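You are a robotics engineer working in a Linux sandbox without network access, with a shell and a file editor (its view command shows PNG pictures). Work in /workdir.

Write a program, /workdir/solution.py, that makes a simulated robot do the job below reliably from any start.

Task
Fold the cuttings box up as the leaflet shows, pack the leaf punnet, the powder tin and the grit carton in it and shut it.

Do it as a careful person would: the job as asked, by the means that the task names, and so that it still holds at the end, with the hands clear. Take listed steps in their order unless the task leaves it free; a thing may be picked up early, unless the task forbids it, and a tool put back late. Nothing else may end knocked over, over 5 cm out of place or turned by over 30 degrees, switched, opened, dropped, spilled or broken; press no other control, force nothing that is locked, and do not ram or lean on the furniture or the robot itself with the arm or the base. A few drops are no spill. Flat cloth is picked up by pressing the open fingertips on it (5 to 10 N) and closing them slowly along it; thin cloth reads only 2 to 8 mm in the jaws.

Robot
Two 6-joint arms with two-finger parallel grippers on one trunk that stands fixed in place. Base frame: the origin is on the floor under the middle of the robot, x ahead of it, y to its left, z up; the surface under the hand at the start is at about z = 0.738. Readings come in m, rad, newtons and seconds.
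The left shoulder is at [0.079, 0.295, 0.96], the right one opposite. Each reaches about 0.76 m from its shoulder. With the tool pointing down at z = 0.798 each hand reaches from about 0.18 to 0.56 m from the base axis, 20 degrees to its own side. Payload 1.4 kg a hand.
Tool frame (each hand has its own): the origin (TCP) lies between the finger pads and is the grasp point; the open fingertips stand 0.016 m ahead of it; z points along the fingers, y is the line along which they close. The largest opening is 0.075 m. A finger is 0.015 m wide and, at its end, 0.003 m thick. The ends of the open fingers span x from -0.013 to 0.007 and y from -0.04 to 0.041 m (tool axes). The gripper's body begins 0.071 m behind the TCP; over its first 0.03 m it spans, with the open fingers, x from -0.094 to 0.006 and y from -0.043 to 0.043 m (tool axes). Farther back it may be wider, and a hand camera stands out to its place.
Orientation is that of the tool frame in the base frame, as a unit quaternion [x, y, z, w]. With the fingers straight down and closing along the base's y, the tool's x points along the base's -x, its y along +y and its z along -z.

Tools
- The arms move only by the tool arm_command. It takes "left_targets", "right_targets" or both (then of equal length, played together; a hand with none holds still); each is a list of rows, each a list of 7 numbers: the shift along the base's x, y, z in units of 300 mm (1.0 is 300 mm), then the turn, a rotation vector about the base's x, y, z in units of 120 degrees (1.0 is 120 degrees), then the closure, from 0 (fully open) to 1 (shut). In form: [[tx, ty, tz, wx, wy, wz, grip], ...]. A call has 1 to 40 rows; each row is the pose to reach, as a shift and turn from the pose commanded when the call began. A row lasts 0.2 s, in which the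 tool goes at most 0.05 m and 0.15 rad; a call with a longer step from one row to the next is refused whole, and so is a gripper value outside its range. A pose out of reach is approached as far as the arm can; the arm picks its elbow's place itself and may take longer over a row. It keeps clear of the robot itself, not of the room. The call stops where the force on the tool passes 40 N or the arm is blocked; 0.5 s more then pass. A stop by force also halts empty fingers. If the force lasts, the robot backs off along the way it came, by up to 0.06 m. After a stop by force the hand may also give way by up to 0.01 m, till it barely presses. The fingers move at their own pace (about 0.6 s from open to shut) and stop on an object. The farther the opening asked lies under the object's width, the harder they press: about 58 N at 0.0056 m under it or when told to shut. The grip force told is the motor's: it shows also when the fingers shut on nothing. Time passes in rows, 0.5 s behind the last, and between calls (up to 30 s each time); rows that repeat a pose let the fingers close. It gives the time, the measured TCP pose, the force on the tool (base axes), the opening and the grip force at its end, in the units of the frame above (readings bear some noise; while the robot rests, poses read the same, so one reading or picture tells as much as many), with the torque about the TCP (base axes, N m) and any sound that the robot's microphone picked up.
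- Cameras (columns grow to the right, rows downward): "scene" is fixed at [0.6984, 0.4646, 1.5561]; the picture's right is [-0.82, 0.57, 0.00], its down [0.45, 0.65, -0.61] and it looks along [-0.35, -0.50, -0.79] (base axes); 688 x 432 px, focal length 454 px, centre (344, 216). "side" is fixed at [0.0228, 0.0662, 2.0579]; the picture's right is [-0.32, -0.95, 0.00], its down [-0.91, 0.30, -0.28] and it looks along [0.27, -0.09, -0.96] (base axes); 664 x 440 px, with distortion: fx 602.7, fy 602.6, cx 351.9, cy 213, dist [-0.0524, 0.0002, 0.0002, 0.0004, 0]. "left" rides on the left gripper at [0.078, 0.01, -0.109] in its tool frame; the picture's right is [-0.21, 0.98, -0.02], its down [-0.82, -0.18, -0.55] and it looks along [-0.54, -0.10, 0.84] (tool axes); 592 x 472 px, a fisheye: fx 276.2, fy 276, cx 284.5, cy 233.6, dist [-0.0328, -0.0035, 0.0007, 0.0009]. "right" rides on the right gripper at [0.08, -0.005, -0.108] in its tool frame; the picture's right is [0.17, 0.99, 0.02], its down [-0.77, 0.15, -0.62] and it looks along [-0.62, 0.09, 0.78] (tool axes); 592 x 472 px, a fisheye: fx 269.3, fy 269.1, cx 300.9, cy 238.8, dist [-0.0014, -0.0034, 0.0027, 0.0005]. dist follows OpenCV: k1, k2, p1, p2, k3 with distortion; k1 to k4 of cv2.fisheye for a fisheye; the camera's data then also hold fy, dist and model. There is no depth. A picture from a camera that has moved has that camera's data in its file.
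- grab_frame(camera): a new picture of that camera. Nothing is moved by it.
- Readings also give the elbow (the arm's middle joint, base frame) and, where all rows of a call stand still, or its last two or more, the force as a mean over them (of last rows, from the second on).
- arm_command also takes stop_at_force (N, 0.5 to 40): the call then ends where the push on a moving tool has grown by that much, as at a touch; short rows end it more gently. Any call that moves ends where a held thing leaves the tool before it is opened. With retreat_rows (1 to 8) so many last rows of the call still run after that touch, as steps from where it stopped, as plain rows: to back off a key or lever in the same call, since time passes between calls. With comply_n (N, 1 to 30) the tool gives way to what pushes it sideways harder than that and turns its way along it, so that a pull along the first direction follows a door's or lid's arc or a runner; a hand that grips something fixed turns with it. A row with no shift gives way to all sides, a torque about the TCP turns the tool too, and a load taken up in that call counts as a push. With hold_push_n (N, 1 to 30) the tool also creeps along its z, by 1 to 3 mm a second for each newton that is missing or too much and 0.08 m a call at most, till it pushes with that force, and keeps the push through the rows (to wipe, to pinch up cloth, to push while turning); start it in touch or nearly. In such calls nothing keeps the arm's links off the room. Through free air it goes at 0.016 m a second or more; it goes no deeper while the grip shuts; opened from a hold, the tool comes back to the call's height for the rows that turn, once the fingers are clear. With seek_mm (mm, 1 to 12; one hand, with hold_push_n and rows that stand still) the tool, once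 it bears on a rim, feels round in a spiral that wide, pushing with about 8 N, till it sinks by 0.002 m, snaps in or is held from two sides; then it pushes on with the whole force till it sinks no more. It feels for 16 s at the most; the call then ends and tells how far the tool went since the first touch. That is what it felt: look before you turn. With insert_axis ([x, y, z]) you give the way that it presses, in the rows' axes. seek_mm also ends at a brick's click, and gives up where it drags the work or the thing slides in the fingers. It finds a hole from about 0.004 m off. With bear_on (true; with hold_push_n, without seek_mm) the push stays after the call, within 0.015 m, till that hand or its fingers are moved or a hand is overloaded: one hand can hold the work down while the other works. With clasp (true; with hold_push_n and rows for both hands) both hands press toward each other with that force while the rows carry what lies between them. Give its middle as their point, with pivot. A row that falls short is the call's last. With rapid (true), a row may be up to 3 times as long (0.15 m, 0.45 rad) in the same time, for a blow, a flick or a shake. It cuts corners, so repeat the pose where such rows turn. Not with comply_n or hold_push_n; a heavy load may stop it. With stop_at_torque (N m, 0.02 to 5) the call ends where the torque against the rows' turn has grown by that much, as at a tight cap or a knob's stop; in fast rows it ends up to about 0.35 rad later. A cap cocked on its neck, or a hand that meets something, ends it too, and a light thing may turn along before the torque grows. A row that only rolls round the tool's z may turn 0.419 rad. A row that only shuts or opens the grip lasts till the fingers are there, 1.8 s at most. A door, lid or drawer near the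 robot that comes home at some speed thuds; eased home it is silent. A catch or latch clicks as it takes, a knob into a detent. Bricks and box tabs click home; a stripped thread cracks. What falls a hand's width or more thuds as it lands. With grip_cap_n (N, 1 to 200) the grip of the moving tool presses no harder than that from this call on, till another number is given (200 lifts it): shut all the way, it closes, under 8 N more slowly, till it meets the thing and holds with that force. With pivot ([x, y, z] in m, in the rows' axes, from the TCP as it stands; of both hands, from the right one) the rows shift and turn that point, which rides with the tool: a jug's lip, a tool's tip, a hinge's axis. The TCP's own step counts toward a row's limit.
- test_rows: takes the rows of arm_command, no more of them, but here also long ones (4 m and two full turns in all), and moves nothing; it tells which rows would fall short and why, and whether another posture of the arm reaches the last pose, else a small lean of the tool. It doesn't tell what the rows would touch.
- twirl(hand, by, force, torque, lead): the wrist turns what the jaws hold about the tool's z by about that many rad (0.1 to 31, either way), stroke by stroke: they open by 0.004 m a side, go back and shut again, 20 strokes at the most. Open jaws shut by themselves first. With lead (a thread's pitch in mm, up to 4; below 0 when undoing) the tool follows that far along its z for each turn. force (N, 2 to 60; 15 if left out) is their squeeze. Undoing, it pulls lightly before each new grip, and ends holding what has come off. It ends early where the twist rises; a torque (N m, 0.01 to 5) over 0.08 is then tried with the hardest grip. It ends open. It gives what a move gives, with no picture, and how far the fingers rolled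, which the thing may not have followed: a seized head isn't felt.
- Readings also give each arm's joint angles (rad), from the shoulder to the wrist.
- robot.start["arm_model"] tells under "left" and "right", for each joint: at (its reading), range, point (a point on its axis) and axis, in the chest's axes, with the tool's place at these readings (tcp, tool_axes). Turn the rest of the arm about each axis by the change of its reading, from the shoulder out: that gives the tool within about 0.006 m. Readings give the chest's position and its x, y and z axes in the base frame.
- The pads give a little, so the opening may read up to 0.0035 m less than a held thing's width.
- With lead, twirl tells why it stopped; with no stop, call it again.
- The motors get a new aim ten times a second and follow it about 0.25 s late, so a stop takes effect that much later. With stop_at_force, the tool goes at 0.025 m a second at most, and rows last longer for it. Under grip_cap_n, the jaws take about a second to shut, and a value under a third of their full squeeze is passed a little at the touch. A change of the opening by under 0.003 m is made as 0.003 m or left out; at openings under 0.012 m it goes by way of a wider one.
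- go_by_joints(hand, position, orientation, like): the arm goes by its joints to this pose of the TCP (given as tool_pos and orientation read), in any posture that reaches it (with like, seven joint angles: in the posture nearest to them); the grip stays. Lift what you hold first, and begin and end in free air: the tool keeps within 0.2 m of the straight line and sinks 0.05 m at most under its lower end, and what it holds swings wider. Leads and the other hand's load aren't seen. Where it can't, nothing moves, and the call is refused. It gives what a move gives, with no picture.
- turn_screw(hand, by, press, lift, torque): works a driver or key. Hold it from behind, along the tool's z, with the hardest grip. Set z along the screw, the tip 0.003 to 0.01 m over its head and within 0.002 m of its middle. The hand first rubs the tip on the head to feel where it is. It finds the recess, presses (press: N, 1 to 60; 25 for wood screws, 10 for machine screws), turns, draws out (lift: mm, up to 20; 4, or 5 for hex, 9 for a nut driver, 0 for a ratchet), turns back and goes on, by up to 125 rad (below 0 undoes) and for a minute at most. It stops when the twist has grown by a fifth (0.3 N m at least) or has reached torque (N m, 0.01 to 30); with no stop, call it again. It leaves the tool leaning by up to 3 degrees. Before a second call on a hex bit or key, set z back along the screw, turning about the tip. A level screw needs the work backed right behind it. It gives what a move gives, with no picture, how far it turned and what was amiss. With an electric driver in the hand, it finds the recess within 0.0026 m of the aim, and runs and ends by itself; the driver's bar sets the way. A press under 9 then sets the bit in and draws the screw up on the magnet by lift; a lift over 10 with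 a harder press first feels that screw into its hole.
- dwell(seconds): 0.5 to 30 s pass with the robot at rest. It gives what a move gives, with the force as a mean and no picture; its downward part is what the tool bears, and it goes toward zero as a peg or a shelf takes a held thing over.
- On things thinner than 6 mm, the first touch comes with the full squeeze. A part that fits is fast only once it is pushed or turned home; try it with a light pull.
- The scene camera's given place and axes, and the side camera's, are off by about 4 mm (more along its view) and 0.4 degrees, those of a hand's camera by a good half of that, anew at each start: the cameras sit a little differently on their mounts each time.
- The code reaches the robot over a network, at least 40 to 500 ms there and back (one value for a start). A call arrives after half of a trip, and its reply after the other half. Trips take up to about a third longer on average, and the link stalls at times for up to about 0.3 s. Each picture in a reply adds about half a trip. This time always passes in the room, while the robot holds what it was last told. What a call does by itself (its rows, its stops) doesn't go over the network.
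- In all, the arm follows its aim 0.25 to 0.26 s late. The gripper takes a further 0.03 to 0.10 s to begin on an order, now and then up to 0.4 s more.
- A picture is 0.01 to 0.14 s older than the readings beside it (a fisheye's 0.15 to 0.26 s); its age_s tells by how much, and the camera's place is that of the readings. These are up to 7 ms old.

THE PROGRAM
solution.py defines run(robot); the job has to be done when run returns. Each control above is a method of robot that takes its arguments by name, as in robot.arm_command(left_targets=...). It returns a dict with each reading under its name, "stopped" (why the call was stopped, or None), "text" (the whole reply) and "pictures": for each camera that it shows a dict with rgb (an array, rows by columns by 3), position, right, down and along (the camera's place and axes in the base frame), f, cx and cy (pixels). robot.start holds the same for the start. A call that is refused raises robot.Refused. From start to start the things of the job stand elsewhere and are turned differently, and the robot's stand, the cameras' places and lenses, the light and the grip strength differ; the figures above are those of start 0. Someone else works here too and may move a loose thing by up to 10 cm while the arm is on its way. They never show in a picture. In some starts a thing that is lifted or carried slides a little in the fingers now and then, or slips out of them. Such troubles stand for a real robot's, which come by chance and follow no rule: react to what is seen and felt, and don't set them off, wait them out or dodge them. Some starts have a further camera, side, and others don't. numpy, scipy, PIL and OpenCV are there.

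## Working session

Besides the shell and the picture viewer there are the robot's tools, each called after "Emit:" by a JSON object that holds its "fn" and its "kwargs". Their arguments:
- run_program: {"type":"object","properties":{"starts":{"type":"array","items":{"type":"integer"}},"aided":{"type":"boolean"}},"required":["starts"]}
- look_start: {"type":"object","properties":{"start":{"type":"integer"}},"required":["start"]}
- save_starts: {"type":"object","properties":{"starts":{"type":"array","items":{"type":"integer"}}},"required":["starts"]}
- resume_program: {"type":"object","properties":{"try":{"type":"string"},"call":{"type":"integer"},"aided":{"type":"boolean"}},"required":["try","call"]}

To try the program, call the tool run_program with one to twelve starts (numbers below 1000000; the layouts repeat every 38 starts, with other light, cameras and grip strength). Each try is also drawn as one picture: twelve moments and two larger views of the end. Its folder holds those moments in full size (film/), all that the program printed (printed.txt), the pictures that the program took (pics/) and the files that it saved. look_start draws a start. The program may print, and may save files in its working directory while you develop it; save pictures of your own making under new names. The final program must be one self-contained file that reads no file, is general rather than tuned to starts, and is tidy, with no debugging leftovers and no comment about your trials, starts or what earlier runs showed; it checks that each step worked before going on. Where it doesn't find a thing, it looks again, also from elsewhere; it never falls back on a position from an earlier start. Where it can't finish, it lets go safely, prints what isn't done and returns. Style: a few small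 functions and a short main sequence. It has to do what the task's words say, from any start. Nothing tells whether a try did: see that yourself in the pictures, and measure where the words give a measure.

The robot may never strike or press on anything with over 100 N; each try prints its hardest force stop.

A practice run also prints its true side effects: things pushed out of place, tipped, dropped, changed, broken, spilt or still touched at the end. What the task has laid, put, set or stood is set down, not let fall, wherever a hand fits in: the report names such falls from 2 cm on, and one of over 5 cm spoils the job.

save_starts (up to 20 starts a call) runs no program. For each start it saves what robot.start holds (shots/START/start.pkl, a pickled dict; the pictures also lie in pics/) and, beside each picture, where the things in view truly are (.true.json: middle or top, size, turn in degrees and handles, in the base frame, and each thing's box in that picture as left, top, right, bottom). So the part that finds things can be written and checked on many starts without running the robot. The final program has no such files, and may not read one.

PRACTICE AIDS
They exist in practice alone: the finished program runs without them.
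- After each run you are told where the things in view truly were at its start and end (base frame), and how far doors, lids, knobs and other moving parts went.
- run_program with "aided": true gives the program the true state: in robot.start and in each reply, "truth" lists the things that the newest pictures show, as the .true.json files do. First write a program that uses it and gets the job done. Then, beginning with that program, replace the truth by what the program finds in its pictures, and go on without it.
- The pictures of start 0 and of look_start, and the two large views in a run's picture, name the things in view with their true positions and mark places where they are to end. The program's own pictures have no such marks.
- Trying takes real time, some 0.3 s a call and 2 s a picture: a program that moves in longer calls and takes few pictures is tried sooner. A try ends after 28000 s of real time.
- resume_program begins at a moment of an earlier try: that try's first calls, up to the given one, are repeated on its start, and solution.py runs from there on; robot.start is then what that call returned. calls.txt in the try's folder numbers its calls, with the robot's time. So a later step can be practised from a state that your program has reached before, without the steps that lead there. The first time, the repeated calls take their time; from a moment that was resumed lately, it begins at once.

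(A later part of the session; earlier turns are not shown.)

Emit:
{"fn": "run_program", "kwargs": {"starts": [510,511,209,404,512,513,514,515,516,517,518,519], "aided": true}}

```text
start 510: the program ran to its end; ended at 925 s after 351 calls; force stops 0; side effects: none; picture: runs/088_start510/film.png
truly, at the start (base frame, m): cuttings box middle [0.516, 0.021, 0.742], turned 3.0 degrees; leaf punnet middle [0.304, 0.102, 0.751], turned -129.0 degrees; cuttings box inside top [0.516, 0.022, 0.744], turned 3.0 degrees; powder tin middle [0.34, 0.348, 0.752], turned 99.0 degrees; grit carton middle [0.554, -0.247, 0.751], turned -18.0 degrees; cuttings box left front ear middle [0.414, -0.079, 0.742], turned to -0.0 degrees (shut 90.0, open 0.0); cuttings box left lid wing middle [0.411, 0.203, 0.742], turned to 0.0 degrees (shut 90.0, open 0.0); cuttings box left side middle [0.409, 0.016, 0.742], turned to -0.0 degrees (shut 90.0, open 0.0); cuttings box left back ear middle [0.405, 0.11, 0.742], turned to 0.0 degrees (shut 90.0, open 0.0); cuttings box lid middle [0.507, 0.205, 0.742], turned to 0.0 degrees (shut 90.0, open 0.0); cuttings box front wall middle [0.521, -0.074, 0.742], turned to -0.0 degrees (shut 90.0, open 0.0); cuttings box wall top middle [0.522, -0.103, 0.742], turned to -0.0 degrees (shut 90.0, open 0.0); cuttings box inner wall middle [0.523, -0.131, 0.742], turned to -0.0 degrees (shut 90.0, open 0.0); cuttings box lid flap middle [0.503, 0.29, 0.742], turned to 0.0 degrees (shut 90.0, open 0.0); cuttings box back wall middle [0.512, 0.115, 0.742], turned to -0.0 degrees (shut 90.0, open 0.0); cuttings box right lid wing middle [0.603, 0.212, 0.742], turned to 0.0 degrees (shut 90.0, open 0.0)
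truly, at the end (base frame, m): cuttings box middle [0.38, -0.043, 0.742], turned 0.0 degrees; leaf punnet middle [0.412, -0.038, 0.754], turned 91.0 degrees; cuttings box inside top [0.38, -0.041, 0.744], turned 0.0 degrees; powder tin middle [0.346, -0.014, 0.755], turned -1.0 degrees; grit carton middle [0.349, -0.063, 0.754], turned 0.0 degrees; cuttings box wall top middle [0.38, -0.109, 0.794], turned to 87.2 degrees (shut 90.0, open 0.0); cuttings box front wall middle [0.38, -0.112, 0.768], turned to 89.4 degrees (shut 90.0, open 0.0); cuttings box left front ear middle [0.328, -0.109, 0.768], turned to 89.6 degrees (shut 90.0, open 0.0); cuttings box inner wall middle [0.38, -0.105, 0.769], turned to 92.0 degrees (shut 90.0, open 0.0); cuttings box lid flap middle [0.38, -0.101, 0.768], turned to 85.6 degrees (shut 90.0, open 0.0); cuttings box right front ear middle [0.433, -0.108, 0.768], turned to 89.6 degrees (shut 90.0, open 0.0); cuttings box lid middle [0.38, -0.036, 0.791], turned to 94.2 degrees (shut 90.0, open 0.0); cuttings box left side middle [0.298, -0.043, 0.768], turned to 89.7 degrees (shut 90.0, open 0.0); cuttings box left lid wing middle [0.303, -0.039, 0.772], turned to 89.9 degrees (shut 90.0, open 0.0); cuttings box back wall middle [0.379, 0.027, 0.768], turned to 87.6 degrees (shut 90.0, open 0.0); cuttings box right side middle [0.461, -0.042, 0.768], turned to 89.7 degrees (shut 90.0, open 0.0)
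truly, parts that move: cuttings box left front ear turns from 90 (shut) to 0 (open) degrees: -0 at the start, -69.5 to 142.7 on the way, 89.6 at the end; cuttings box left lid wing turns from 90 (shut) to 0 (open) degrees: 0 at the start, 0 to 172 on the way, 89.9 at the end; cuttings box left side turns from 90 (shut) to 0 (open) degrees: -0 at the start, -0 to 158.1 on the way, 89.7 at the end; cuttings box left back ear turns from 90 (shut) to 0 (open) degrees: 0 at the start, -69.5 to 143.3 on the way, 89.5 at the end; cuttings box lid turns from 90 (shut) to 0 (open) degrees: 0 at the start, -0.9 to 94.3 on the way, 94.2 at the end; cuttings box front wall turns from 90 (shut) to 0 (open) degrees: -0 at the start, -0.1 to 90.5 on the way, 89.4 at the end; cuttings box wall top turns from 90 (shut) to 0 (open) degrees: -0 at the start, -0 to 97.6 on the way, 87.2 at the end; cuttings box inner wall turns from 90 (shut) to 0 (open) degrees: -0 at the start, -0 to 111.9 on the way, 92 at the end
The box is folded, packed and shut.

start 511: the program ran to its end; ended at 945 s after 383 calls; force stops 0; side effects: none; picture: runs/088_start511/film.png
truly, at the start (base frame, m): cuttings box middle [0.337, -0.099, 0.733], turned -164.0 degrees; leaf punnet middle [0.288, -0.455, 0.742], turned 151.0 degrees; cuttings box inside top [0.337, -0.1, 0.735], turned -164.0 degrees; powder tin middle [0.504, 0.053, 0.743], turned 82.0 degrees; grit carton middle [0.343, 0.187, 0.742], turned 107.0 degrees; cuttings box right lid wing middle [0.294, -0.305, 0.733], turned to 0.0 degrees (shut 90.0, open 0.0); cuttings box lid middle [0.386, -0.276, 0.733], turned to 0.0 degrees (shut 90.0, open 0.0); cuttings box lid flap middle [0.409, -0.358, 0.733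], turned to 0.0 degrees (shut 90.0, open 0.0); cuttings box right back ear middle [0.259, -0.218, 0.733], turned to 0.0 degrees (shut 90.0, open 0.0); cuttings box back wall middle [0.362, -0.19, 0.733], turned to -0.0 degrees (shut 90.0, open 0.0); cuttings box inner wall middle [0.296, 0.048, 0.733], turned to -0.0 degrees (shut 90.0, open 0.0); cuttings box wall top middle [0.304, 0.02, 0.733], turned to -0.0 degrees (shut 90.0, open 0.0); cuttings box front wall middle [0.311, -0.007, 0.733], turned to -0.0 degrees (shut 90.0, open 0.0); cuttings box left lid wing middle [0.48, -0.253, 0.733], turned to 0.0 degrees (shut 90.0, open 0.0); cuttings box right front ear middle [0.208, -0.036, 0.733], turned to -0.0 degrees (shut 90.0, open 0.0); cuttings box left back ear middle [0.465, -0.161, 0.733], turned to 0.0 degrees (shut 90.0, open 0.0)
truly, at the end (base frame, m): cuttings box middle [0.371, 0.05, 0.733], turned -180.0 degrees; leaf punnet middle [0.406, 0.048, 0.745], turned -89.0 degrees; powder tin middle [0.338, 0.075, 0.746], turned 22.0 degrees; cuttings box wall top middle [0.371, 0.117, 0.784], turned to 87.6 degrees (shut 90.0, open 0.0); cuttings box front wall middle [0.371, 0.12, 0.759], turned to 89.4 degrees (shut 90.0, open 0.0); cuttings box inner wall middle [0.371, 0.113, 0.759], turned to 91.6 degrees (shut 90.0, open 0.0); cuttings box right front ear middle [0.318, 0.116, 0.759], turned to 89.6 degrees (shut 90.0, open 0.0); cuttings box lid flap middle [0.371, 0.108, 0.759], turned to 85.5 degrees (shut 90.0, open 0.0); cuttings box left front ear middle [0.423, 0.117, 0.759], turned to 89.6 degrees (shut 90.0, open 0.0); cuttings box lid middle [0.371, 0.043, 0.782], turned to 94.2 degrees (shut 90.0, open 0.0); cuttings box right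 side middle [0.29, 0.05, 0.759], turned to 89.7 degrees (shut 90.0, open 0.0); cuttings box right lid wing middle [0.294, 0.045, 0.763], turned to 90.0 degrees (shut 90.0, open 0.0); cuttings box left side middle [0.453, 0.051, 0.759], turned to 89.6 degrees (shut 90.0, open 0.0); cuttings box left lid wing middle [0.447, 0.046, 0.763], turned to 94.9 degrees (shut 90.0, open 0.0); cuttings box back wall middle [0.372, -0.02, 0.759], turned to 87.7 degrees (shut 90.0, open 0.0); cuttings box right back ear middle [0.319, -0.016, 0.759], turned to 89.5 degrees (shut 90.0, open 0.0)
truly, parts that move: cuttings box right lid wing turns from 90 (shut) to 0 (open) degrees: 0 at the start, 0 to 172 on the way, 90 at the end; cuttings box lid turns from 90 (shut) to 0 (open) degrees: 0 at the start, -0.9 to 94.2 on the way, 94.2 at the end; cuttings box lid flap turns from 90 (shut) to 0 (open) degrees: 0 at the start, 0 to 135.4 on the way, 85.5 at the end; cuttings box right back ear turns from 90 (shut) to 0 (open) degrees: 0 at the start, -69.8 to 142.9 on the way, 89.5 at the end; cuttings box back wall turns from 90 (shut) to 0 (open) degrees: -0 at the start, -2.2 to 90.5 on the way, 87.7 at the end; cuttings box inner wall turns from 90 (shut) to 0 (open) degrees: -0 at the start, -0 to 114.7 on the way, 91.6 at the end; cuttings box wall top turns from 90 (shut) to 0 (open) degrees: -0 at the start, -0 to 97.7 on the way, 87.6 at the end; cuttings box front wall turns from 90 (shut) to 0 (open) degrees: -0 at the start, -0.1 to 90.5 on the way, 89.4 at the end
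The box is folded, packed and shut.

start 209: the program ran to its end; ended at 911 s after 360 calls; force stops 0; side effects: none; picture: runs/088_start209/film.png
truly, at the start (base frame, m): cuttings box middle [0.524, -0.127, 0.743], turned 13.0 degrees; leaf punnet middle [0.335, 0.209, 0.753], turned 118.0 degrees; cuttings box inside top [0.523, -0.125, 0.745], turned 13.0 degrees; powder tin middle [0.44, -0.354, 0.753], turned -37.0 degrees; grit carton middle [0.527, 0.324, 0.752], turned 102.0 degrees; cuttings box left side middle [0.42, -0.152, 0.743], turned to -0.0 degrees (shut 90.0, open 0.0); cuttings box left lid wing middle [0.387, 0.033, 0.743], turned to 0.0 degrees (shut 90.0, open 0.0); cuttings box left back ear middle [0.398, -0.06, 0.743], turned to 0.0 degrees (shut 90.0, open 0.0); cuttings box lid flap middle [0.461, 0.135, 0.743], turned to 0.0 degrees (shut 90.0, open 0.0); cuttings box left front ear middle [0.442, -0.244, 0.743], turned to -0.0 degrees (shut 90.0, open 0.0); cuttings box lid middle [0.481, 0.052, 0.743], turned to 0.0 degrees (shut 90.0, open 0.0); cuttings box back wall middle [0.502, -0.035, 0.743], turned to -0.0 degrees (shut 90.0, open 0.0); cuttings box front wall middle [0.546, -0.219, 0.743], turned to -0.0 degrees (shut 90.0, open 0.0); cuttings box wall top middle [0.553, -0.247, 0.743], turned to -0.0 degrees (shut 90.0, open 0.0); cuttings box right lid wing middle [0.574, 0.077, 0.743], turned to 0.0 degrees (shut 90.0, open 0.0); cuttings box inner wall middle [0.559, -0.275, 0.743], turned to -0.0 degrees (shut 90.0, open 0.0)
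truly, at the end (base frame, m): cuttings box middle [0.377, -0.044, 0.743], turned 0.0 degrees; leaf punnet middle [0.409, -0.043, 0.756], turned 90.0 degrees; cuttings box inside top [0.377, -0.043, 0.745], turned 0.0 degrees; powder tin middle [0.343, -0.068, 0.756], turned 58.0 degrees; grit carton middle [0.348, -0.017, 0.755], turned -179.0 degrees; cuttings box wall top middle [0.377, -0.11, 0.795], turned to 87.3 degrees (shut 90.0, open 0.0); cuttings box front wall middle [0.377, -0.114, 0.769], turned to 89.4 degrees (shut 90.0, open 0.0); cuttings box left front ear middle [0.325, -0.11, 0.769], turned to 89.6 degrees (shut 90.0, open 0.0); cuttings box inner wall middle [0.377, -0.106, 0.77], turned to 91.9 degrees (shut 90.0, open 0.0); cuttings box lid flap middle [0.377, -0.102, 0.769], turned to 85.2 degrees (shut 90.0, open 0.0); cuttings box right front ear middle [0.43, -0.11, 0.769], turned to 89.6 degrees (shut 90.0, open 0.0); cuttings box lid middle [0.377, -0.037, 0.792], turned to 94.5 degrees (shut 90.0, open 0.0); cuttings box left side middle [0.295, -0.045, 0.769], turned to 89.7 degrees (shut 90.0, open 0.0); cuttings box left lid wing middle [0.3, -0.04, 0.773], turned to 90.3 degrees (shut 90.0, open 0.0); cuttings box right side middle [0.459, -0.044, 0.769], turned to 89.7 degrees (shut 90.0, open 0.0); cuttings box right lid wing middle [0.452, -0.039, 0.773], turned to 95.3 degrees (shut 90.0, open 0.0)
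truly, parts that move: cuttings box left side turns from 90 (shut) to 0 (open) degrees: -0 at the start, -0 to 157.3 on the way, 89.7 at the end; cuttings box left lid wing turns from 90 (shut) to 0 (open) degrees: 0 at the start, 0 to 172 on the way, 90.3 at the end; cuttings box left back ear turns from 90 (shut) to 0 (open) degrees: 0 at the start, -66.9 to 142.5 on the way, 89.5 at the end; cuttings box lid flap turns from 90 (shut) to 0 (open) degrees: 0 at the start, 0 to 135.8 on the way, 85.2 at the end; cuttings box left front ear turns from 90 (shut) to 0 (open) degrees: -0 at the start, -67 to 143.2 on the way, 89.6 at the end; cuttings box lid turns from 90 (shut) to 0 (open) degrees: 0 at the start, -1.1 to 94.7 on the way, 94.5 at the end; cuttings box back wall turns from 90 (shut) to 0 (open) degrees: -0 at the start, -1.4 to 90.5 on the way, 87.7 at the end; cuttings box front wall turns from 90 (shut) to 0 (open) degrees: -0 at the start, -0.1 to 90.5 on the way, 89.4 at the end
The box is folded, packed and shut.

start 404: the program ran to its end; ended at 1056 s after 351 calls; force stops 0; side effects: none; picture: runs/088_start404/film.png
truly, at the start (base frame, m): cuttings box middle [0.343, 0.126, 0.75], turned -159.0 degrees; leaf punnet middle [0.354, -0.332, 0.758], turned 149.0 degrees; cuttings box inside top [0.343, 0.124, 0.752], turned -159.0 degrees; powder tin middle [0.538, 0.185, 0.76], turned 165.0 degrees; grit carton middle [0.333, 0.38, 0.759], turned -117.0 degrees; cuttings box right back ear middle [0.276, 0.0, 0.75], turned to 0.0 degrees (shut 90.0, open 0.0); cuttings box right lid wing middle [0.319, -0.084, 0.75], turned to 0.0 degrees (shut 90.0, open 0.0); cuttings box right side middle [0.243, 0.088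, 0.75], turned to -0.0 degrees (shut 90.0, open 0.0); cuttings box back wall middle [0.376, 0.037, 0.75], turned to -0.0 degrees (shut 90.0, open 0.0); cuttings box lid middle [0.408, -0.047, 0.75], turned to -0.0 degrees (shut 90.0, open 0.0); cuttings box inner wall middle [0.289, 0.268, 0.75], turned to -0.0 degrees (shut 90.0, open 0.0); cuttings box wall top middle [0.299, 0.241, 0.75], turned to -0.0 degrees (shut 90.0, open 0.0); cuttings box front wall middle [0.309, 0.214, 0.75], turned to -0.0 degrees (shut 90.0, open 0.0); cuttings box left front ear middle [0.409, 0.252, 0.75], turned to -0.0 degrees (shut 90.0, open 0.0); cuttings box lid flap middle [0.438, -0.126, 0.75], turned to 0.0 degrees (shut 90.0, open 0.0); cuttings box right front ear middle [0.209, 0.177, 0.75], turned to -0.0 degrees (shut 90.0, open 0.0)
truly, at the end (base frame, m): cuttings box middle [0.363, 0.046, 0.75], turned 179.0 degrees; leaf punnet middle [0.397, 0.041, 0.761], turned -92.0 degrees; powder tin middle [0.331, 0.069, 0.763], turned 82.0 degrees; grit carton middle [0.332, 0.017, 0.762], turned 179.0 degrees; cuttings box wall top middle [0.364, 0.112, 0.801], turned to 87.1 degrees (shut 90.0, open 0.0); cuttings box front wall middle [0.364, 0.115, 0.776], turned to 89.4 degrees (shut 90.0, open 0.0); cuttings box inner wall middle [0.364, 0.108, 0.776], turned to 92.1 degrees (shut 90.0, open 0.0); cuttings box right front ear middle [0.311, 0.112, 0.776], turned to 89.6 degrees (shut 90.0, open 0.0); cuttings box left front ear middle [0.416, 0.111, 0.776], turned to 89.6 degrees (shut 90.0, open 0.0); cuttings box lid flap middle [0.364, 0.103, 0.775], turned to 85.3 degrees (shut 90.0, open 0.0); cuttings box lid middle [0.363, 0.038, 0.799], turned to 94.4 degrees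 (shut 90.0, open 0.0); cuttings box right side middle [0.281, 0.047, 0.776], turned to 89.7 degrees (shut 90.0, open 0.0); cuttings box right lid wing middle [0.286, 0.042, 0.779], turned to 90.0 degrees (shut 90.0, open 0.0); cuttings box left side middle [0.445, 0.045, 0.776], turned to 89.7 degrees (shut 90.0, open 0.0); cuttings box left lid wing middle [0.438, 0.04, 0.78], turned to 95.7 degrees (shut 90.0, open 0.0); cuttings box back wall middle [0.362, -0.025, 0.776], turned to 87.7 degrees (shut 90.0, open 0.0)
truly, parts that move: cuttings box right back ear turns from 90 (shut) to 0 (open) degrees: 0 at the start, -68.9 to 142.8 on the way, 89.5 at the end; cuttings box right lid wing turns from 90 (shut) to 0 (open) degrees: 0 at the start, 0 to 172 on the way, 90 at the end; cuttings box right side turns from 90 (shut) to 0 (open) degrees: -0 at the start, -0 to 157.9 on the way, 89.7 at the end; cuttings box back wall turns from 90 (shut) to 0 (open) degrees: -0 at the start, -1.1 to 90.5 on the way, 87.7 at the end; cuttings box lid turns from 90 (shut) to 0 (open) degrees: -0 at the start, -0.9 to 94.6 on the way, 94.4 at the end; cuttings box inner wall turns from 90 (shut) to 0 (open) degrees: -0 at the start, -0 to 112.2 on the way, 92.1 at the end; cuttings box wall top turns from 90 (shut) to 0 (open) degrees: -0 at the start, -0.2 to 96.9 on the way, 87.1 at the end; cuttings box front wall turns from 90 (shut) to 0 (open) degrees: -0 at the start, -0.1 to 90.5 on the way, 89.4 at the end
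The box is folded, packed and shut.

start 512: the program ran to its end; ended at 993 s after 337 calls; force stops 0; side effects: none; picture: runs/088_start512/film.png
truly, at the start (base frame, m): cuttings box middle [0.481, 0.057, 0.747], turned -5.0 degrees; leaf punnet middle [0.347, 0.431, 0.756], turned 33.0 degrees; cuttings box inside top [0.482, 0.059, 0.749], turned -5.0 degrees; powder tin middle [0.271, 0.351, 0.756], turned 20.0 degrees; grit carton middle [0.366, -0.223, 0.756], turned -40.0 degrees; cuttings box left front ear middle [0.367, -0.028, 0.747], turned to -0.0 degrees (shut 90.0, open 0.0); cuttings box left lid wing middle [0.401, 0.252, 0.747], turned to 0.0 degrees (shut 90.0, open 0.0); cuttings box left back ear middle [0.383, 0.16, 0.747], turned to 0.0 degrees (shut 90.0, open 0.0); cuttings box left side middle [0.375, 0.066, 0.747], turned to -0.0 degrees (shut 90.0, open 0.0); cuttings box lid middle [0.497, 0.241, 0.747], turned to 0.0 degrees (shut 90.0, open 0.0); cuttings box wall top middle [0.471, -0.066, 0.747], turned to -0.0 degrees (shut 90.0, open 0.0); cuttings box front wall middle [0.474, -0.037, 0.747], turned to -0.0 degrees (shut 90.0, open 0.0); cuttings box inner wall middle [0.469, -0.094, 0.747], turned to -0.0 degrees (shut 90.0, open 0.0); cuttings box back wall middle [0.489, 0.152, 0.747], turned to -0.0 degrees (shut 90.0, open 0.0); cuttings box lid flap middle [0.504, 0.326, 0.747], turned to 0.0 degrees (shut 90.0, open 0.0); cuttings box right lid wing middle [0.593, 0.236, 0.747], turned to 0.0 degrees (shut 90.0, open 0.0)
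truly, at the end (base frame, m): cuttings box middle [0.377, -0.054, 0.747], turned -1.0 degrees; leaf punnet middle [0.411, -0.052, 0.759], turned -92.0 degrees; cuttings box inside top [0.377, -0.053, 0.749], turned -1.0 degrees; powder tin middle [0.346, -0.025, 0.759], turned -81.0 degrees; cuttings box wall top middle [0.375, -0.121, 0.799], turned to 87.1 degrees (shut 90.0, open 0.0); cuttings box front wall middle [0.375, -0.124, 0.773], turned to 89.4 degrees (shut 90.0, open 0.0); cuttings box inner wall middle [0.376, -0.117, 0.774], turned to 92.1 degrees (shut 90.0, open 0.0); cuttings box left front ear middle [0.323, -0.119, 0.773], turned to 89.6 degrees (shut 90.0, open 0.0); cuttings box lid flap middle [0.376, -0.112, 0.772], turned to 85.2 degrees (shut 90.0, open 0.0); cuttings box right front ear middle [0.428, -0.122, 0.773], turned to 89.6 degrees (shut 90.0, open 0.0); cuttings box lid middle [0.377, -0.047, 0.796], turned to 94.5 degrees (shut 90.0, open 0.0); cuttings box left side middle [0.296, -0.052, 0.773], turned to 89.7 degrees (shut 90.0, open 0.0); cuttings box left lid wing middle [0.3, -0.048, 0.777], turned to 89.9 degrees (shut 90.0, open 0.0); cuttings box right side middle [0.459, -0.057, 0.773], turned to 89.7 degrees (shut 90.0, open 0.0); cuttings box right lid wing middle [0.452, -0.052, 0.777], turned to 95.9 degrees (shut 90.0, open 0.0); cuttings box back wall middle [0.379, 0.016, 0.773], turned to 87.7 degrees (shut 90.0, open 0.0)
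truly, parts that move: cuttings box left front ear turns from 90 (shut) to 0 (open) degrees: -0 at the start, -69.1 to 143 on the way, 89.6 at the end; cuttings box left lid wing turns from 90 (shut) to 0 (open) degrees: 0 at the start, 0 to 172 on the way, 89.9 at the end; cuttings box left back ear turns from 90 (shut) to 0 (open) degrees: 0 at the start, -69 to 143 on the way, 89.5 at the end; cuttings box left side turns from 90 (shut) to 0 (open) degrees: -0 at the start, -0 to 157.9 on the way, 89.7 at the end; cuttings box lid turns from 90 (shut) to 0 (open) degrees: 0 at the start, -0.9 to 94.7 on the way, 94.5 at the end; cuttings box wall top turns from 90 (shut) to 0 (open) degrees: -0 at the start, -0 to 97.4 on the way, 87.1 at the end; cuttings box front wall turns from 90 (shut) to 0 (open) degrees: -0 at the start, -0.1 to 90.5 on the way, 89.4 at the end; cuttings box inner wall turns from 90 (shut) to 0 (open) degrees: -0 at the start, -0 to 112.6 on the way, 92.1 at the end
The box is folded, packed and shut.

start 513: the program ran to its end; ended at 1527 s after 574 calls; force stops 0; side effects: none; picture: runs/088_start513/film.png
truly, at the start (base frame, m): cuttings box middle [0.524, -0.127, 0.743], turned 13.0 degrees; leaf punnet middle [0.335, 0.209, 0.753], turned 118.0 degrees; cuttings box inside top [0.523, -0.125, 0.745], turned 13.0 degrees; powder tin middle [0.44, -0.354, 0.753], turned -37.0 degrees; grit carton middle [0.527, 0.324, 0.752], turned 102.0 degrees; cuttings box left side middle [0.42, -0.152, 0.743], turned to -0.0 degrees (shut 90.0, open 0.0); cuttings box left front ear middle [0.442, -0.244, 0.743], turned to -0.0 degrees (shut 90.0, open 0.0); cuttings box left back ear middle [0.398, -0.06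, 0.743], turned to 0.0 degrees (shut 90.0, open 0.0); cuttings box left lid wing middle [0.387, 0.033, 0.743], turned to 0.0 degrees (shut 90.0, open 0.0); cuttings box front wall middle [0.546, -0.219, 0.743], turned to -0.0 degrees (shut 90.0, open 0.0); cuttings box wall top middle [0.553, -0.247, 0.743], turned to -0.0 degrees (shut 90.0, open 0.0); cuttings box back wall middle [0.502, -0.035, 0.743], turned to -0.0 degrees (shut 90.0, open 0.0); cuttings box inner wall middle [0.559, -0.275, 0.743], turned to -0.0 degrees (shut 90.0, open 0.0); cuttings box lid flap middle [0.461, 0.135, 0.743], turned to 0.0 degrees (shut 90.0, open 0.0); cuttings box lid middle [0.481, 0.052, 0.743], turned to 0.0 degrees (shut 90.0, open 0.0); cuttings box right side middle [0.628, -0.102, 0.743], turned to -0.0 degrees (shut 90.0, open 0.0)
truly, at the end (base frame, m): cuttings box middle [0.382, -0.087, 0.743], turned -5.0 degrees; leaf punnet middle [0.411, -0.091, 0.771], turned 84.0 degrees; cuttings box inside top [0.382, -0.085, 0.745], turned -5.0 degrees; grit carton middle [0.355, -0.053, 0.755], turned 176.0 degrees; cuttings box wall top middle [0.376, -0.152, 0.795], turned to 88.6 degrees (shut 90.0, open 0.0); cuttings box lid flap middle [0.377, -0.144, 0.785], turned to 90.9 degrees (shut 90.0, open 0.0); cuttings box front wall middle [0.376, -0.156, 0.769], turned to 89.4 degrees (shut 90.0, open 0.0); cuttings box inner wall middle [0.377, -0.149, 0.77], turned to 90.6 degrees (shut 90.0, open 0.0); cuttings box right front ear middle [0.429, -0.157, 0.769], turned to 89.6 degrees (shut 90.0, open 0.0); cuttings box lid middle [0.382, -0.079, 0.8], turned to 87.5 degrees (shut 90.0, open 0.0); cuttings box right lid wing middle [0.458, -0.09, 0.782], turned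 to 92.1 degrees (shut 90.0, open 0.0); cuttings box left lid wing middle [0.305, -0.077, 0.782], turned to 90.1 degrees (shut 90.0, open 0.0); cuttings box right side middle [0.463, -0.093, 0.769], turned to 89.5 degrees (shut 90.0, open 0.0); cuttings box left side middle [0.3, -0.08, 0.769], turned to 89.5 degrees (shut 90.0, open 0.0); cuttings box back wall middle [0.388, -0.016, 0.769], turned to 87.1 degrees (shut 90.0, open 0.0); cuttings box right back ear middle [0.44, -0.025, 0.769], turned to 89.4 degrees (shut 90.0, open 0.0)
truly, parts that move: cuttings box left side turns from 90 (shut) to 0 (open) degrees: -0 at the start, -0 to 154.8 on the way, 89.5 at the end; cuttings box left front ear turns from 90 (shut) to 0 (open) degrees: -0 at the start, -58.5 to 142.9 on the way, 89.6 at the end; cuttings box left back ear turns from 90 (shut) to 0 (open) degrees: 0 at the start, -58.4 to 142.9 on the way, 89.4 at the end; cuttings box left lid wing turns from 90 (shut) to 0 (open) degrees: 0 at the start, 0 to 172 on the way, 90.1 at the end; cuttings box front wall turns from 90 (shut) to 0 (open) degrees: -0 at the start, -0.1 to 90.5 on the way, 89.4 at the end; cuttings box wall top turns from 90 (shut) to 0 (open) degrees: -0 at the start, -0.2 to 97.6 on the way, 88.6 at the end; cuttings box back wall turns from 90 (shut) to 0 (open) degrees: -0 at the start, -1.9 to 90.5 on the way, 87.1 at the end; cuttings box inner wall turns from 90 (shut) to 0 (open) degrees: -0 at the start, -0 to 115.3 on the way, 90.6 at the end
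Stopped: the lid is not shut. Not done: back wall up and lid shut.

start 514: the program ran to its end; ended at 895 s after 337 calls; force stops 0; side effects: none; picture: runs/088_start514/film.png
truly, at the start (base frame, m): cuttings box middle [0.437, -0.011, 0.75], turned -21.0 degrees; leaf punnet middle [0.422, -0.291, 0.76], turned -7.0 degrees; cuttings box inside top [0.438, -0.01, 0.751], turned -21.0 degrees; powder tin middle [0.39, 0.407, 0.759], turned -155.0 degrees; grit carton middle [0.601, 0.291, 0.758], turned -93.0 degrees; cuttings box left back ear middle [0.371, 0.115, 0.75], turned to 0.0 degrees (shut 90.0, open 0.0); cuttings box left lid wing middle [0.414, 0.198, 0.75], turned to 0.0 degrees (shut 90.0, open 0.0); cuttings box left side middle [0.337, 0.027, 0.75], turned to -0.0 degrees (shut 90.0, open 0.0); cuttings box back wall middle [0.471, 0.077, 0.75], turned to -0.0 degrees (shut 90.0, open 0.0); cuttings box lid middle [0.503, 0.161, 0.75], turned to 0.0 degrees (shut 90.0, open 0.0); cuttings box left front ear middle [0.303, -0.062, 0.75], turned to -0.0 degrees (shut 90.0, open 0.0); cuttings box lid flap middle [0.533, 0.24, 0.75], turned to 0.0 degrees (shut 90.0, open 0.0); cuttings box inner wall middle [0.383, -0.154, 0.75], turned to -0.0 degrees (shut 90.0, open 0.0); cuttings box front wall middle [0.403, -0.1, 0.75], turned to -0.0 degrees (shut 90.0, open 0.0); cuttings box wall top middle [0.393, -0.127, 0.75], turned to -0.0 degrees (shut 90.0, open 0.0); cuttings box right lid wing middle [0.594, 0.129, 0.75], turned to 0.0 degrees (shut 90.0, open 0.0)
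truly, at the end (base frame, m): cuttings box middle [0.405, -0.052, 0.75], turned 0.0 degrees; leaf punnet middle [0.44, -0.044, 0.763], turned 90.0 degrees; cuttings box inside top [0.405, -0.051, 0.751], turned 0.0 degrees; powder tin middle [0.373, -0.022, 0.762], turned 98.0 degrees; grit carton middle [0.374, -0.072, 0.761], turned -1.0 degrees; cuttings box wall top middle [0.405, -0.118, 0.801], turned to 87.4 degrees (shut 90.0, open 0.0); cuttings box left front ear middle [0.352, -0.118, 0.776], turned to 89.6 degrees (shut 90.0, open 0.0); cuttings box front wall middle [0.405, -0.122, 0.776], turned to 89.4 degrees (shut 90.0, open 0.0); cuttings box inner wall middle [0.405, -0.114, 0.776], turned to 91.9 degrees (shut 90.0, open 0.0); cuttings box lid flap middle [0.405, -0.11, 0.774], turned to 84.5 degrees (shut 90.0, open 0.0); cuttings box right front ear middle [0.457, -0.119, 0.776], turned to 89.6 degrees (shut 90.0, open 0.0); cuttings box lid middle [0.405, -0.045, 0.798], turned to 95.1 degrees (shut 90.0, open 0.0); cuttings box left side middle [0.324, -0.052, 0.776], turned to 89.8 degrees (shut 90.0, open 0.0); cuttings box left lid wing middle [0.328, -0.047, 0.779], turned to 90.2 degrees (shut 90.0, open 0.0); cuttings box right side middle [0.487, -0.053, 0.776], turned to 89.8 degrees (shut 90.0, open 0.0); cuttings box right lid wing middle [0.48, -0.048, 0.779], turned to 95.7 degrees (shut 90.0, open 0.0)
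truly, parts that move: cuttings box left back ear turns from 90 (shut) to 0 (open) degrees: 0 at the start, -70.2 to 143 on the way, 89.7 at the end; cuttings box left lid wing turns from 90 (shut) to 0 (open) degrees: 0 at the start, 0 to 172 on the way, 90.2 at the end; cuttings box left side turns from 90 (shut) to 0 (open) degrees: -0 at the start, -0 to 158.3 on the way, 89.8 at the end; cuttings box back wall turns from 90 (shut) to 0 (open) degrees: -0 at the start, -1.2 to 90.5 on the way, 87.9 at the end; cuttings box lid turns from 90 (shut) to 0 (open) degrees: 0 at the start, -0.8 to 95.1 on the way, 95.1 at the end; cuttings box left front ear turns from 90 (shut) to 0 (open) degrees: -0 at the start, -70.2 to 143.2 on the way, 89.6 at the end; cuttings box lid flap turns from 90 (shut) to 0 (open) degrees: 0 at the start, 0 to 134.1 on the way, 84.5 at the end; cuttings box inner wall turns from 90 (shut) to 0 (open) degrees: -0 at the start, -0 to 112 on the way, 91.9 at the end
The box is folded, packed and shut.

start 515: the program ran to its end; ended at 907 s after 349 calls; force stops 0; side effects: none; picture: runs/088_start515/film.png
truly, at the start (base frame, m): cuttings box middle [0.402, 0.113, 0.732], turned 7.0 degrees; leaf punnet middle [0.273, -0.068, 0.741], turned 101.0 degrees; cuttings box inside top [0.402, 0.115, 0.733], turned 7.0 degrees; powder tin middle [0.227, 0.279, 0.741], turned -155.0 degrees; grit carton middle [0.29, -0.22, 0.74], turned 4.0 degrees; cuttings box lid middle [0.379, 0.296, 0.732], turned to 0.0 degrees (shut 90.0, open 0.0); cuttings box back wall middle [0.39, 0.207, 0.732], turned to -0.0 degrees (shut 90.0, open 0.0); cuttings box left lid wing middle [0.283, 0.287, 0.732], turned to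 0.0 degrees (shut 90.0, open 0.0); cuttings box left back ear middle [0.284, 0.193, 0.732], turned to 0.0 degrees (shut 90.0, open 0.0); cuttings box right lid wing middle [0.474, 0.311, 0.732], turned to 0.0 degrees (shut 90.0, open 0.0); cuttings box lid flap middle [0.368, 0.38, 0.732], turned to 0.0 degrees (shut 90.0, open 0.0); cuttings box right back ear middle [0.496, 0.22, 0.732], turned to 0.0 degrees (shut 90.0, open 0.0); cuttings box left front ear middle [0.308, 0.005, 0.732], turned to -0.0 degrees (shut 90.0, open 0.0); cuttings box left side middle [0.296, 0.099, 0.732], turned to -0.0 degrees (shut 90.0, open 0.0); cuttings box right side middle [0.508, 0.126, 0.732], turned to -0.0 degrees (shut 90.0, open 0.0); cuttings box inner wall middle [0.421, -0.038, 0.732], turned to -0.0 degrees (shut 90.0, open 0.0)
truly, at the end (base frame, m): cuttings box middle [0.381, -0.046, 0.732], turned -1.0 degrees; leaf punnet middle [0.415, -0.037, 0.744], turned 89.0 degrees; cuttings box inside top [0.381, -0.044, 0.733], turned -1.0 degrees; powder tin middle [0.348, -0.016, 0.744], turned 123.0 degrees; grit carton middle [0.351, -0.065, 0.743], turned 0.0 degrees; cuttings box wall top middle [0.38, -0.112, 0.783], turned to 85.3 degrees (shut 90.0, open 0.0); cuttings box front wall middle [0.38, -0.115, 0.757], turned to 89.4 degrees (shut 90.0, open 0.0); cuttings box left front ear middle [0.327, -0.111, 0.757], turned to 89.6 degrees (shut 90.0, open 0.0); cuttings box inner wall middle [0.38, -0.108, 0.758], turned to 93.9 degrees (shut 90.0, open 0.0); cuttings box lid flap middle [0.38, -0.103, 0.757], turned to 85.3 degrees (shut 90.0, open 0.0); cuttings box right front ear middle [0.432, -0.112, 0.757], turned to 89.6 degrees (shut 90.0, open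 0.0); cuttings box lid middle [0.381, -0.039, 0.78], turned to 94.5 degrees (shut 90.0, open 0.0); cuttings box left side middle [0.299, -0.044, 0.757], turned to 89.7 degrees (shut 90.0, open 0.0); cuttings box left lid wing middle [0.304, -0.04, 0.761], turned to 90.0 degrees (shut 90.0, open 0.0); cuttings box right side middle [0.462, -0.047, 0.757], turned to 89.7 degrees (shut 90.0, open 0.0); cuttings box right lid wing middle [0.456, -0.042, 0.761], turned to 95.0 degrees (shut 90.0, open 0.0)
truly, parts that move: cuttings box lid turns from 90 (shut) to 0 (open) degrees: 0 at the start, -0.9 to 94.6 on the way, 94.5 at the end; cuttings box back wall turns from 90 (shut) to 0 (open) degrees: -0 at the start, -1.6 to 90.5 on the way, 87.7 at the end; cuttings box left lid wing turns from 90 (shut) to 0 (open) degrees: 0 at the start, 0 to 172 on the way, 90 at the end; cuttings box left back ear turns from 90 (shut) to 0 (open) degrees: 0 at the start, -69.3 to 143.2 on the way, 89.5 at the end; cuttings box right lid wing turns from 90 (shut) to 0 (open) degrees: 0 at the start, 0 to 172 on the way, 95 at the end; cuttings box lid flap turns from 90 (shut) to 0 (open) degrees: 0 at the start, 0 to 138.2 on the way, 85.3 at the end; cuttings box right back ear turns from 90 (shut) to 0 (open) degrees: 0 at the start, -35.5 to 142.9 on the way, 89.5 at the end; cuttings box left front ear turns from 90 (shut) to 0 (open) degrees: -0 at the start, -69.3 to 143 on the way, 89.6 at the end
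The box is folded, packed and shut.

start 516: the program ran to its end; ended at 937 s after 346 calls; force stops 0; side effects: none; picture: runs/088_start516/film.png
truly, at the start (base frame, m): cuttings box middle [0.454, -0.093, 0.75], turned -175.0 degrees; leaf punnet middle [0.393, 0.226, 0.76], turned -90.0 degrees; cuttings box inside top [0.454, -0.095, 0.752], turned -175.0 degrees; powder tin middle [0.298, 0.106, 0.76], turned 160.0 degrees; grit carton middle [0.305, -0.398, 0.759], turned -39.0 degrees; cuttings box right front ear middle [0.339, -0.008, 0.75], turned to -0.0 degrees (shut 90.0, open 0.0); cuttings box inner wall middle [0.44, 0.058, 0.75], turned to -0.0 degrees (shut 90.0, open 0.0); cuttings box wall top middle [0.443, 0.03, 0.75], turned to -0.0 degrees (shut 90.0, open 0.0); cuttings box front wall middle [0.445, 0.001, 0.75], turned to -0.0 degrees (shut 90.0, open 0.0); cuttings box right side middle [0.347, -0.103, 0.75], turned to -0.0 degrees (shut 90.0, open 0.0); cuttings box right back ear middle [0.355, -0.197, 0.75], turned to 0.0 degrees (shut 90.0, open 0.0); cuttings box right lid wing middle [0.374, -0.288, 0.75], turned to 0.0 degrees (shut 90.0, open 0.0); cuttings box back wall middle [0.462, -0.188, 0.75], turned to -0.0 degrees (shut 90.0, open 0.0); cuttings box left front ear middle [0.552, 0.011, 0.75], turned to -0.0 degrees (shut 90.0, open 0.0); cuttings box lid middle [0.47, -0.277, 0.75], turned to 0.0 degrees (shut 90.0, open 0.0); cuttings box left side middle [0.56, -0.084, 0.75], turned to -0.0 degrees (shut 90.0, open 0.0)
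truly, at the end (base frame, m): cuttings box middle [0.381, 0.047, 0.75], turned -179.0 degrees; leaf punnet middle [0.417, 0.041, 0.763], turned -89.0 degrees; cuttings box inside top [0.381, 0.046, 0.752], turned -179.0 degrees; powder tin middle [0.349, 0.071, 0.763], turned 109.0 degrees; grit carton middle [0.353, 0.021, 0.762], turned 1.0 degrees; cuttings box wall top middle [0.381, 0.113, 0.801], turned to 87.8 degrees (shut 90.0, open 0.0); cuttings box front wall middle [0.38, 0.117, 0.776], turned to 89.4 degrees (shut 90.0, open 0.0); cuttings box right front ear middle [0.328, 0.113, 0.776], turned to 89.6 degrees (shut 90.0, open 0.0); cuttings box inner wall middle [0.381, 0.11, 0.776], turned to 91.4 degrees (shut 90.0, open 0.0); cuttings box lid flap middle [0.381, 0.105, 0.776], turned to 85.5 degrees (shut 90.0, open 0.0); cuttings box left front ear middle [0.433, 0.114, 0.776], turned to 89.6 degrees (shut 90.0, open 0.0); cuttings box lid middle [0.382, 0.04, 0.799], turned to 94.2 degrees (shut 90.0, open 0.0); cuttings box right side middle [0.3, 0.046, 0.776], turned to 89.7 degrees (shut 90.0, open 0.0); cuttings box right lid wing middle [0.305, 0.042, 0.78], turned to 90.2 degrees (shut 90.0, open 0.0); cuttings box left side middle [0.463, 0.049, 0.776], turned to 89.7 degrees (shut 90.0, open 0.0); cuttings box left lid wing middle [0.457, 0.044, 0.78], turned to 95.0 degrees (shut 90.0, open 0.0)
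truly, parts that move: cuttings box right front ear turns from 90 (shut) to 0 (open) degrees: -0 at the start, -73.4 to 143.3 on the way, 89.6 at the end; cuttings box inner wall turns from 90 (shut) to 0 (open) degrees: -0 at the start, -0 to 112.2 on the way, 91.4 at the end; cuttings box wall top turns from 90 (shut) to 0 (open) degrees: -0 at the start, -0 to 97.6 on the way, 87.8 at the end; cuttings box front wall turns from 90 (shut) to 0 (open) degrees: -0 at the start, -0.1 to 90.5 on the way, 89.4 at the end; cuttings box right side turns from 90 (shut) to 0 (open) degrees: -0 at the start, -0 to 159.3 on the way, 89.7 at the end; cuttings box right back ear turns from 90 (shut) to 0 (open) degrees: 0 at the start, -73.4 to 143.1 on the way, 89.5 at the end; cuttings box right lid wing turns from 90 (shut) to 0 (open) degrees: 0 at the start, 0 to 172 on the way, 90.2 at the end; cuttings box back wall turns from 90 (shut) to 0 (open) degrees: -0 at the start, -0.1 to 90.5 on the way, 88.3 at the end
The box is folded, packed and shut.

start 517: the program ran to its end; ended at 909 s after 336 calls; force stops 0; side effects: none; picture: runs/088_start517/film.png
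truly, at the start (base frame, m): cuttings box middle [0.337, 0.042, 0.733], turned -179.0 degrees; leaf punnet middle [0.285, 0.298, 0.742], turned -20.0 degrees; cuttings box inside top [0.337, 0.04, 0.735], turned -179.0 degrees; powder tin middle [0.382, 0.264, 0.743], turned 85.0 degrees; grit carton middle [0.371, -0.407, 0.742], turned 44.0 degrees; cuttings box back wall middle [0.338, -0.053, 0.733], turned to -0.0 degrees (shut 90.0, open 0.0); cuttings box lid middle [0.34, -0.142, 0.733], turned to 0.0 degrees (shut 90.0, open 0.0); cuttings box right back ear middle [0.231, -0.054, 0.733], turned to 0.0 degrees (shut 90.0, open 0.0); cuttings box right lid wing middle [0.244, -0.147, 0.733], turned to 0.0 degrees (shut 90.0, open 0.0); cuttings box left back ear middle [0.445, -0.05, 0.733], turned to 0.0 degrees (shut 90.0, open 0.0); cuttings box inner wall middle [0.334, 0.194, 0.733], turned to -0.0 degrees (shut 90.0, open 0.0); cuttings box left lid wing middle [0.436, -0.144, 0.733], turned to 0.0 degrees (shut 90.0, open 0.0); cuttings box wall top middle [0.335, 0.166, 0.733], turned to -0.0 degrees (shut 90.0, open 0.0); cuttings box right side middle [0.23, 0.04, 0.733], turned to -0.0 degrees (shut 90.0, open 0.0); cuttings box front wall middle [0.335, 0.137, 0.733], turned to -0.0 degrees (shut 90.0, open 0.0); cuttings box lid flap middle [0.341, -0.227, 0.733], turned to 0.0 degrees (shut 90.0, open 0.0)
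truly, at the end (base frame, m): cuttings box middle [0.376, 0.043, 0.733], turned 179.0 degrees; leaf punnet middle [0.411, 0.034, 0.745], turned -92.0 degrees; cuttings box inside top [0.376, 0.041, 0.735], turned 179.0 degrees; powder tin middle [0.344, 0.068, 0.746], turned 1.0 degrees; grit carton middle [0.344, 0.017, 0.745], turned -1.0 degrees; cuttings box wall top middle [0.378, 0.109, 0.784], turned to 87.7 degrees (shut 90.0, open 0.0); cuttings box front wall middle [0.378, 0.112, 0.759], turned to 89.4 degrees (shut 90.0, open 0.0); cuttings box right front ear middle [0.326, 0.11, 0.759], turned to 89.6 degrees (shut 90.0, open 0.0); cuttings box inner wall middle [0.378, 0.105, 0.759], turned to 91.5 degrees (shut 90.0, open 0.0); cuttings box lid flap middle [0.378, 0.101, 0.759], turned to 85.6 degrees (shut 90.0, open 0.0); cuttings box left front ear middle [0.43, 0.108, 0.759], turned to 89.6 degrees (shut 90.0, open 0.0); cuttings box lid middle [0.376, 0.036, 0.782], turned to 94.2 degrees (shut 90.0, open 0.0); cuttings box right side middle [0.295, 0.045, 0.759], turned to 89.7 degrees (shut 90.0, open 0.0); cuttings box right lid wing middle [0.299, 0.04, 0.763], turned to 90.6 degrees (shut 90.0, open 0.0); cuttings box back wall middle [0.374, -0.027, 0.759], turned to 87.7 degrees (shut 90.0, open 0.0); cuttings box left side middle [0.458, 0.041, 0.759], turned to 89.7 degrees (shut 90.0, open 0.0)
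truly, parts that move: cuttings box back wall turns from 90 (shut) to 0 (open) degrees: -0 at the start, -0.3 to 90.5 on the way, 87.7 at the end; cuttings box lid turns from 90 (shut) to 0 (open) degrees: 0 at the start, -0.8 to 94.3 on the way, 94.2 at the end; cuttings box right back ear turns from 90 (shut) to 0 (open) degrees: 0 at the start, -71.4 to 143.2 on the way, 89.5 at the end; cuttings box right lid wing turns from 90 (shut) to 0 (open) degrees: 0 at the start, 0 to 172 on the way, 90.6 at the end; cuttings box left back ear turns from 90 (shut) to 0 (open) degrees: 0 at the start, -27.9 to 142.8 on the way, 89.5 at the end; cuttings box inner wall turns from 90 (shut) to 0 (open) degrees: -0 at the start, -0 to 113.5 on the way, 91.5 at the end; cuttings box left lid wing turns from 90 (shut) to 0 (open) degrees: 0 at the start, 0 to 172 on the way, 95.3 at the end; cuttings box wall top turns from 90 (shut) to 0 (open) degrees: -0 at the start, -0.4 to 97.6 on the way, 87.7 at the end
The box is folded, packed and shut.

start 518: the program ran to its end; ended at 904 s after 337 calls; force stops 0; side effects: none; picture: runs/088_start518/film.png
truly, at the start (base frame, m): cuttings box middle [0.343, 0.126, 0.75], turned -159.0 degrees; leaf punnet middle [0.354, -0.332, 0.758], turned 149.0 degrees; cuttings box inside top [0.343, 0.124, 0.752], turned -159.0 degrees; powder tin middle [0.538, 0.185, 0.76], turned 165.0 degrees; grit carton middle [0.333, 0.38, 0.759], turned -117.0 degrees; cuttings box right back ear middle [0.276, 0.0, 0.75], turned to 0.0 degrees (shut 90.0, open 0.0); cuttings box right lid wing middle [0.319, -0.084, 0.75], turned to 0.0 degrees (shut 90.0, open 0.0); cuttings box inner wall middle [0.289,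 0.268, 0.75], turned to -0.0 degrees (shut 90.0, open 0.0); cuttings box left front ear middle [0.409, 0.252, 0.75], turned to -0.0 degrees (shut 90.0, open 0.0); cuttings box wall top middle [0.299, 0.241, 0.75], turned to -0.0 degrees (shut 90.0, open 0.0); cuttings box front wall middle [0.309, 0.214, 0.75], turned to -0.0 degrees (shut 90.0, open 0.0); cuttings box right side middle [0.243, 0.088, 0.75], turned to -0.0 degrees (shut 90.0, open 0.0); cuttings box back wall middle [0.376, 0.037, 0.75], turned to -0.0 degrees (shut 90.0, open 0.0); cuttings box lid middle [0.408, -0.047, 0.75], turned to -0.0 degrees (shut 90.0, open 0.0); cuttings box left side middle [0.443, 0.164, 0.75], turned to -0.0 degrees (shut 90.0, open 0.0); cuttings box lid flap middle [0.438, -0.126, 0.75], turned to 0.0 degrees (shut 90.0, open 0.0)
truly, at the end (base frame, m): cuttings box middle [0.364, 0.044, 0.75], turned 180.0 degrees; leaf punnet middle [0.399, 0.04, 0.761], turned -90.0 degrees; cuttings box inside top [0.364, 0.042, 0.752], turned 180.0 degrees; powder tin middle [0.33, 0.067, 0.763], turned 89.0 degrees; grit carton middle [0.331, 0.016, 0.762], turned 180.0 degrees; cuttings box wall top middle [0.364, 0.11, 0.801], turned to 86.5 degrees (shut 90.0, open 0.0); cuttings box front wall middle [0.364, 0.114, 0.776], turned to 89.4 degrees (shut 90.0, open 0.0); cuttings box inner wall middle [0.364, 0.106, 0.776], turned to 92.7 degrees (shut 90.0, open 0.0); cuttings box right front ear middle [0.311, 0.11, 0.776], turned to 89.6 degrees (shut 90.0, open 0.0); cuttings box left front ear middle [0.416, 0.11, 0.776], turned to 89.6 degrees (shut 90.0, open 0.0); cuttings box lid flap middle [0.364, 0.102, 0.775], turned to 85.3 degrees (shut 90.0, open 0.0);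 cuttings box lid middle [0.364, 0.037, 0.799], turned to 94.4 degrees (shut 90.0, open 0.0); cuttings box right side middle [0.282, 0.044, 0.776], turned to 89.7 degrees (shut 90.0, open 0.0); cuttings box right lid wing middle [0.287, 0.04, 0.78], turned to 90.3 degrees (shut 90.0, open 0.0); cuttings box left side middle [0.445, 0.044, 0.776], turned to 89.7 degrees (shut 90.0, open 0.0); cuttings box left lid wing middle [0.439, 0.039, 0.78], turned to 95.0 degrees (shut 90.0, open 0.0)
truly, parts that move: cuttings box right back ear turns from 90 (shut) to 0 (open) degrees: 0 at the start, -68.5 to 143.1 on the way, 89.5 at the end; cuttings box right lid wing turns from 90 (shut) to 0 (open) degrees: 0 at the start, 0 to 172 on the way, 90.3 at the end; cuttings box inner wall turns from 90 (shut) to 0 (open) degrees: -0 at the start, -0 to 115.7 on the way, 92.7 at the end; cuttings box left front ear turns from 90 (shut) to 0 (open) degrees: -0 at the start, -28.1 to 143.5 on the way, 89.6 at the end; cuttings box wall top turns from 90 (shut) to 0 (open) degrees: -0 at the start, -0 to 97.3 on the way, 86.5 at the end; cuttings box front wall turns from 90 (shut) to 0 (open) degrees: -0 at the start, -0.1 to 90.5 on the way, 89.4 at the end; cuttings box right side turns from 90 (shut) to 0 (open) degrees: -0 at the start, -0 to 157.8 on the way, 89.7 at the end; cuttings box back wall turns from 90 (shut) to 0 (open) degrees: -0 at the start, -0.5 to 90.5 on the way, 87.7 at the end
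The box is folded, packed and shut.

start 519: the program ran to its end; ended at 907 s after 349 calls; force stops 0; side effects: none; picture: runs/088_start519/film.png
truly, at the start (base frame, m): cuttings box middle [0.385, 0.037, 0.735], turned -148.0 degrees; leaf punnet middle [0.57, 0.343, 0.743], turned 46.0 degrees; cuttings box inside top [0.386, 0.036, 0.736], turned -148.0 degrees; powder tin middle [0.525, -0.33, 0.743], turned 88.0 degrees; grit carton middle [0.387, 0.297, 0.743], turned -169.0 degrees; cuttings box right back ear middle [0.344, -0.099, 0.735], turned to 0.0 degrees (shut 90.0, open 0.0); cuttings box right side middle [0.294, -0.019, 0.735], turned to -0.0 degrees (shut 90.0, open 0.0); cuttings box right lid wing middle [0.402, -0.172, 0.735], turned to 0.0 degrees (shut 90.0, open 0.0); cuttings box back wall middle [0.435, -0.043, 0.735], turned to -0.0 degrees (shut 90.0, open 0.0); cuttings box inner wall middle [0.304, 0.167, 0.735], turned to -0.0 degrees (shut 90.0, open 0.0); cuttings box right front ear middle [0.244, 0.062, 0.735], turned to -0.0 degrees (shut 90.0, open 0.0); cuttings box lid middle [0.482, -0.119, 0.735], turned to 0.0 degrees (shut 90.0, open 0.0); cuttings box wall top middle [0.319, 0.142, 0.735], turned to -0.0 degrees (shut 90.0, open 0.0); cuttings box front wall middle [0.335, 0.118, 0.735], turned to -0.0 degrees (shut 90.0, open 0.0); cuttings box left front ear middle [0.425, 0.175, 0.735], turned to -0.0 degrees (shut 90.0, open 0.0); cuttings box left back ear middle [0.525, 0.014, 0.735], turned to 0.0 degrees (shut 90.0, open 0.0)
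truly, at the end (base frame, m): cuttings box middle [0.374, 0.052, 0.735], turned -179.0 degrees; leaf punnet middle [0.409, 0.044, 0.746], turned -89.0 degrees; cuttings box inside top [0.374, 0.05, 0.736], turned -179.0 degrees; powder tin middle [0.343, 0.021, 0.746], turned -177.0 degrees; grit carton middle [0.344, 0.069, 0.746], turned -179.0 degrees; cuttings box wall top middle [0.373, 0.118, 0.786], turned to 87.0 degrees (shut 90.0, open 0.0); cuttings box front wall middle [0.373, 0.121, 0.76], turned to 89.4 degrees (shut 90.0, open 0.0); cuttings box inner wall middle [0.373, 0.114, 0.761], turned to 92.2 degrees (shut 90.0, open 0.0); cuttings box right front ear middle [0.32, 0.116, 0.76], turned to 89.6 degrees (shut 90.0, open 0.0); cuttings box left front ear middle [0.425, 0.119, 0.76], turned to 89.6 degrees (shut 90.0, open 0.0); cuttings box lid flap middle [0.373, 0.109, 0.758], turned to 84.5 degrees (shut 90.0, open 0.0); cuttings box lid middle [0.374, 0.045, 0.782], turned to 95.2 degrees (shut 90.0, open 0.0); cuttings box right side middle [0.292, 0.05, 0.76], turned to 89.8 degrees (shut 90.0, open 0.0); cuttings box right lid wing middle [0.297, 0.045, 0.763], turned to 90.3 degrees (shut 90.0, open 0.0); cuttings box left side middle [0.456, 0.053, 0.76], turned to 89.8 degrees (shut 90.0, open 0.0); cuttings box left lid wing middle [0.449, 0.048, 0.763], turned to 95.1 degrees (shut 90.0, open 0.0)
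truly, parts that move: cuttings box right back ear turns from 90 (shut) to 0 (open) degrees: 0 at the start, -69.4 to 142.7 on the way, 89.9 at the end; cuttings box right side turns from 90 (shut) to 0 (open) degrees: -0 at the start, -0 to 158 on the way, 89.8 at the end; cuttings box right lid wing turns from 90 (shut) to 0 (open) degrees: 0 at the start, 0 to 172 on the way, 90.3 at the end; cuttings box back wall turns from 90 (shut) to 0 (open) degrees: -0 at the start, -0.9 to 90.5 on the way, 88.1 at the end; cuttings box inner wall turns from 90 (shut) to 0 (open) degrees: -0 at the start, -0 to 116.7 on the way, 92.2 at the end; cuttings box right front ear turns from 90 (shut) to 0 (open) degrees: -0 at the start, -69.4 to 143.1 on the way, 89.6 at the end; cuttings box lid turns from 90 (shut) to 0 (open) degrees: 0 at the start, -1 to 95.2 on the way, 95.2 at the end; cuttings box wall top turns from 90 (shut) to 0 (open) degrees: -0 at the start, -0 to 97.3 on the way, 87 at the end
The box is folded, packed and shut.
```

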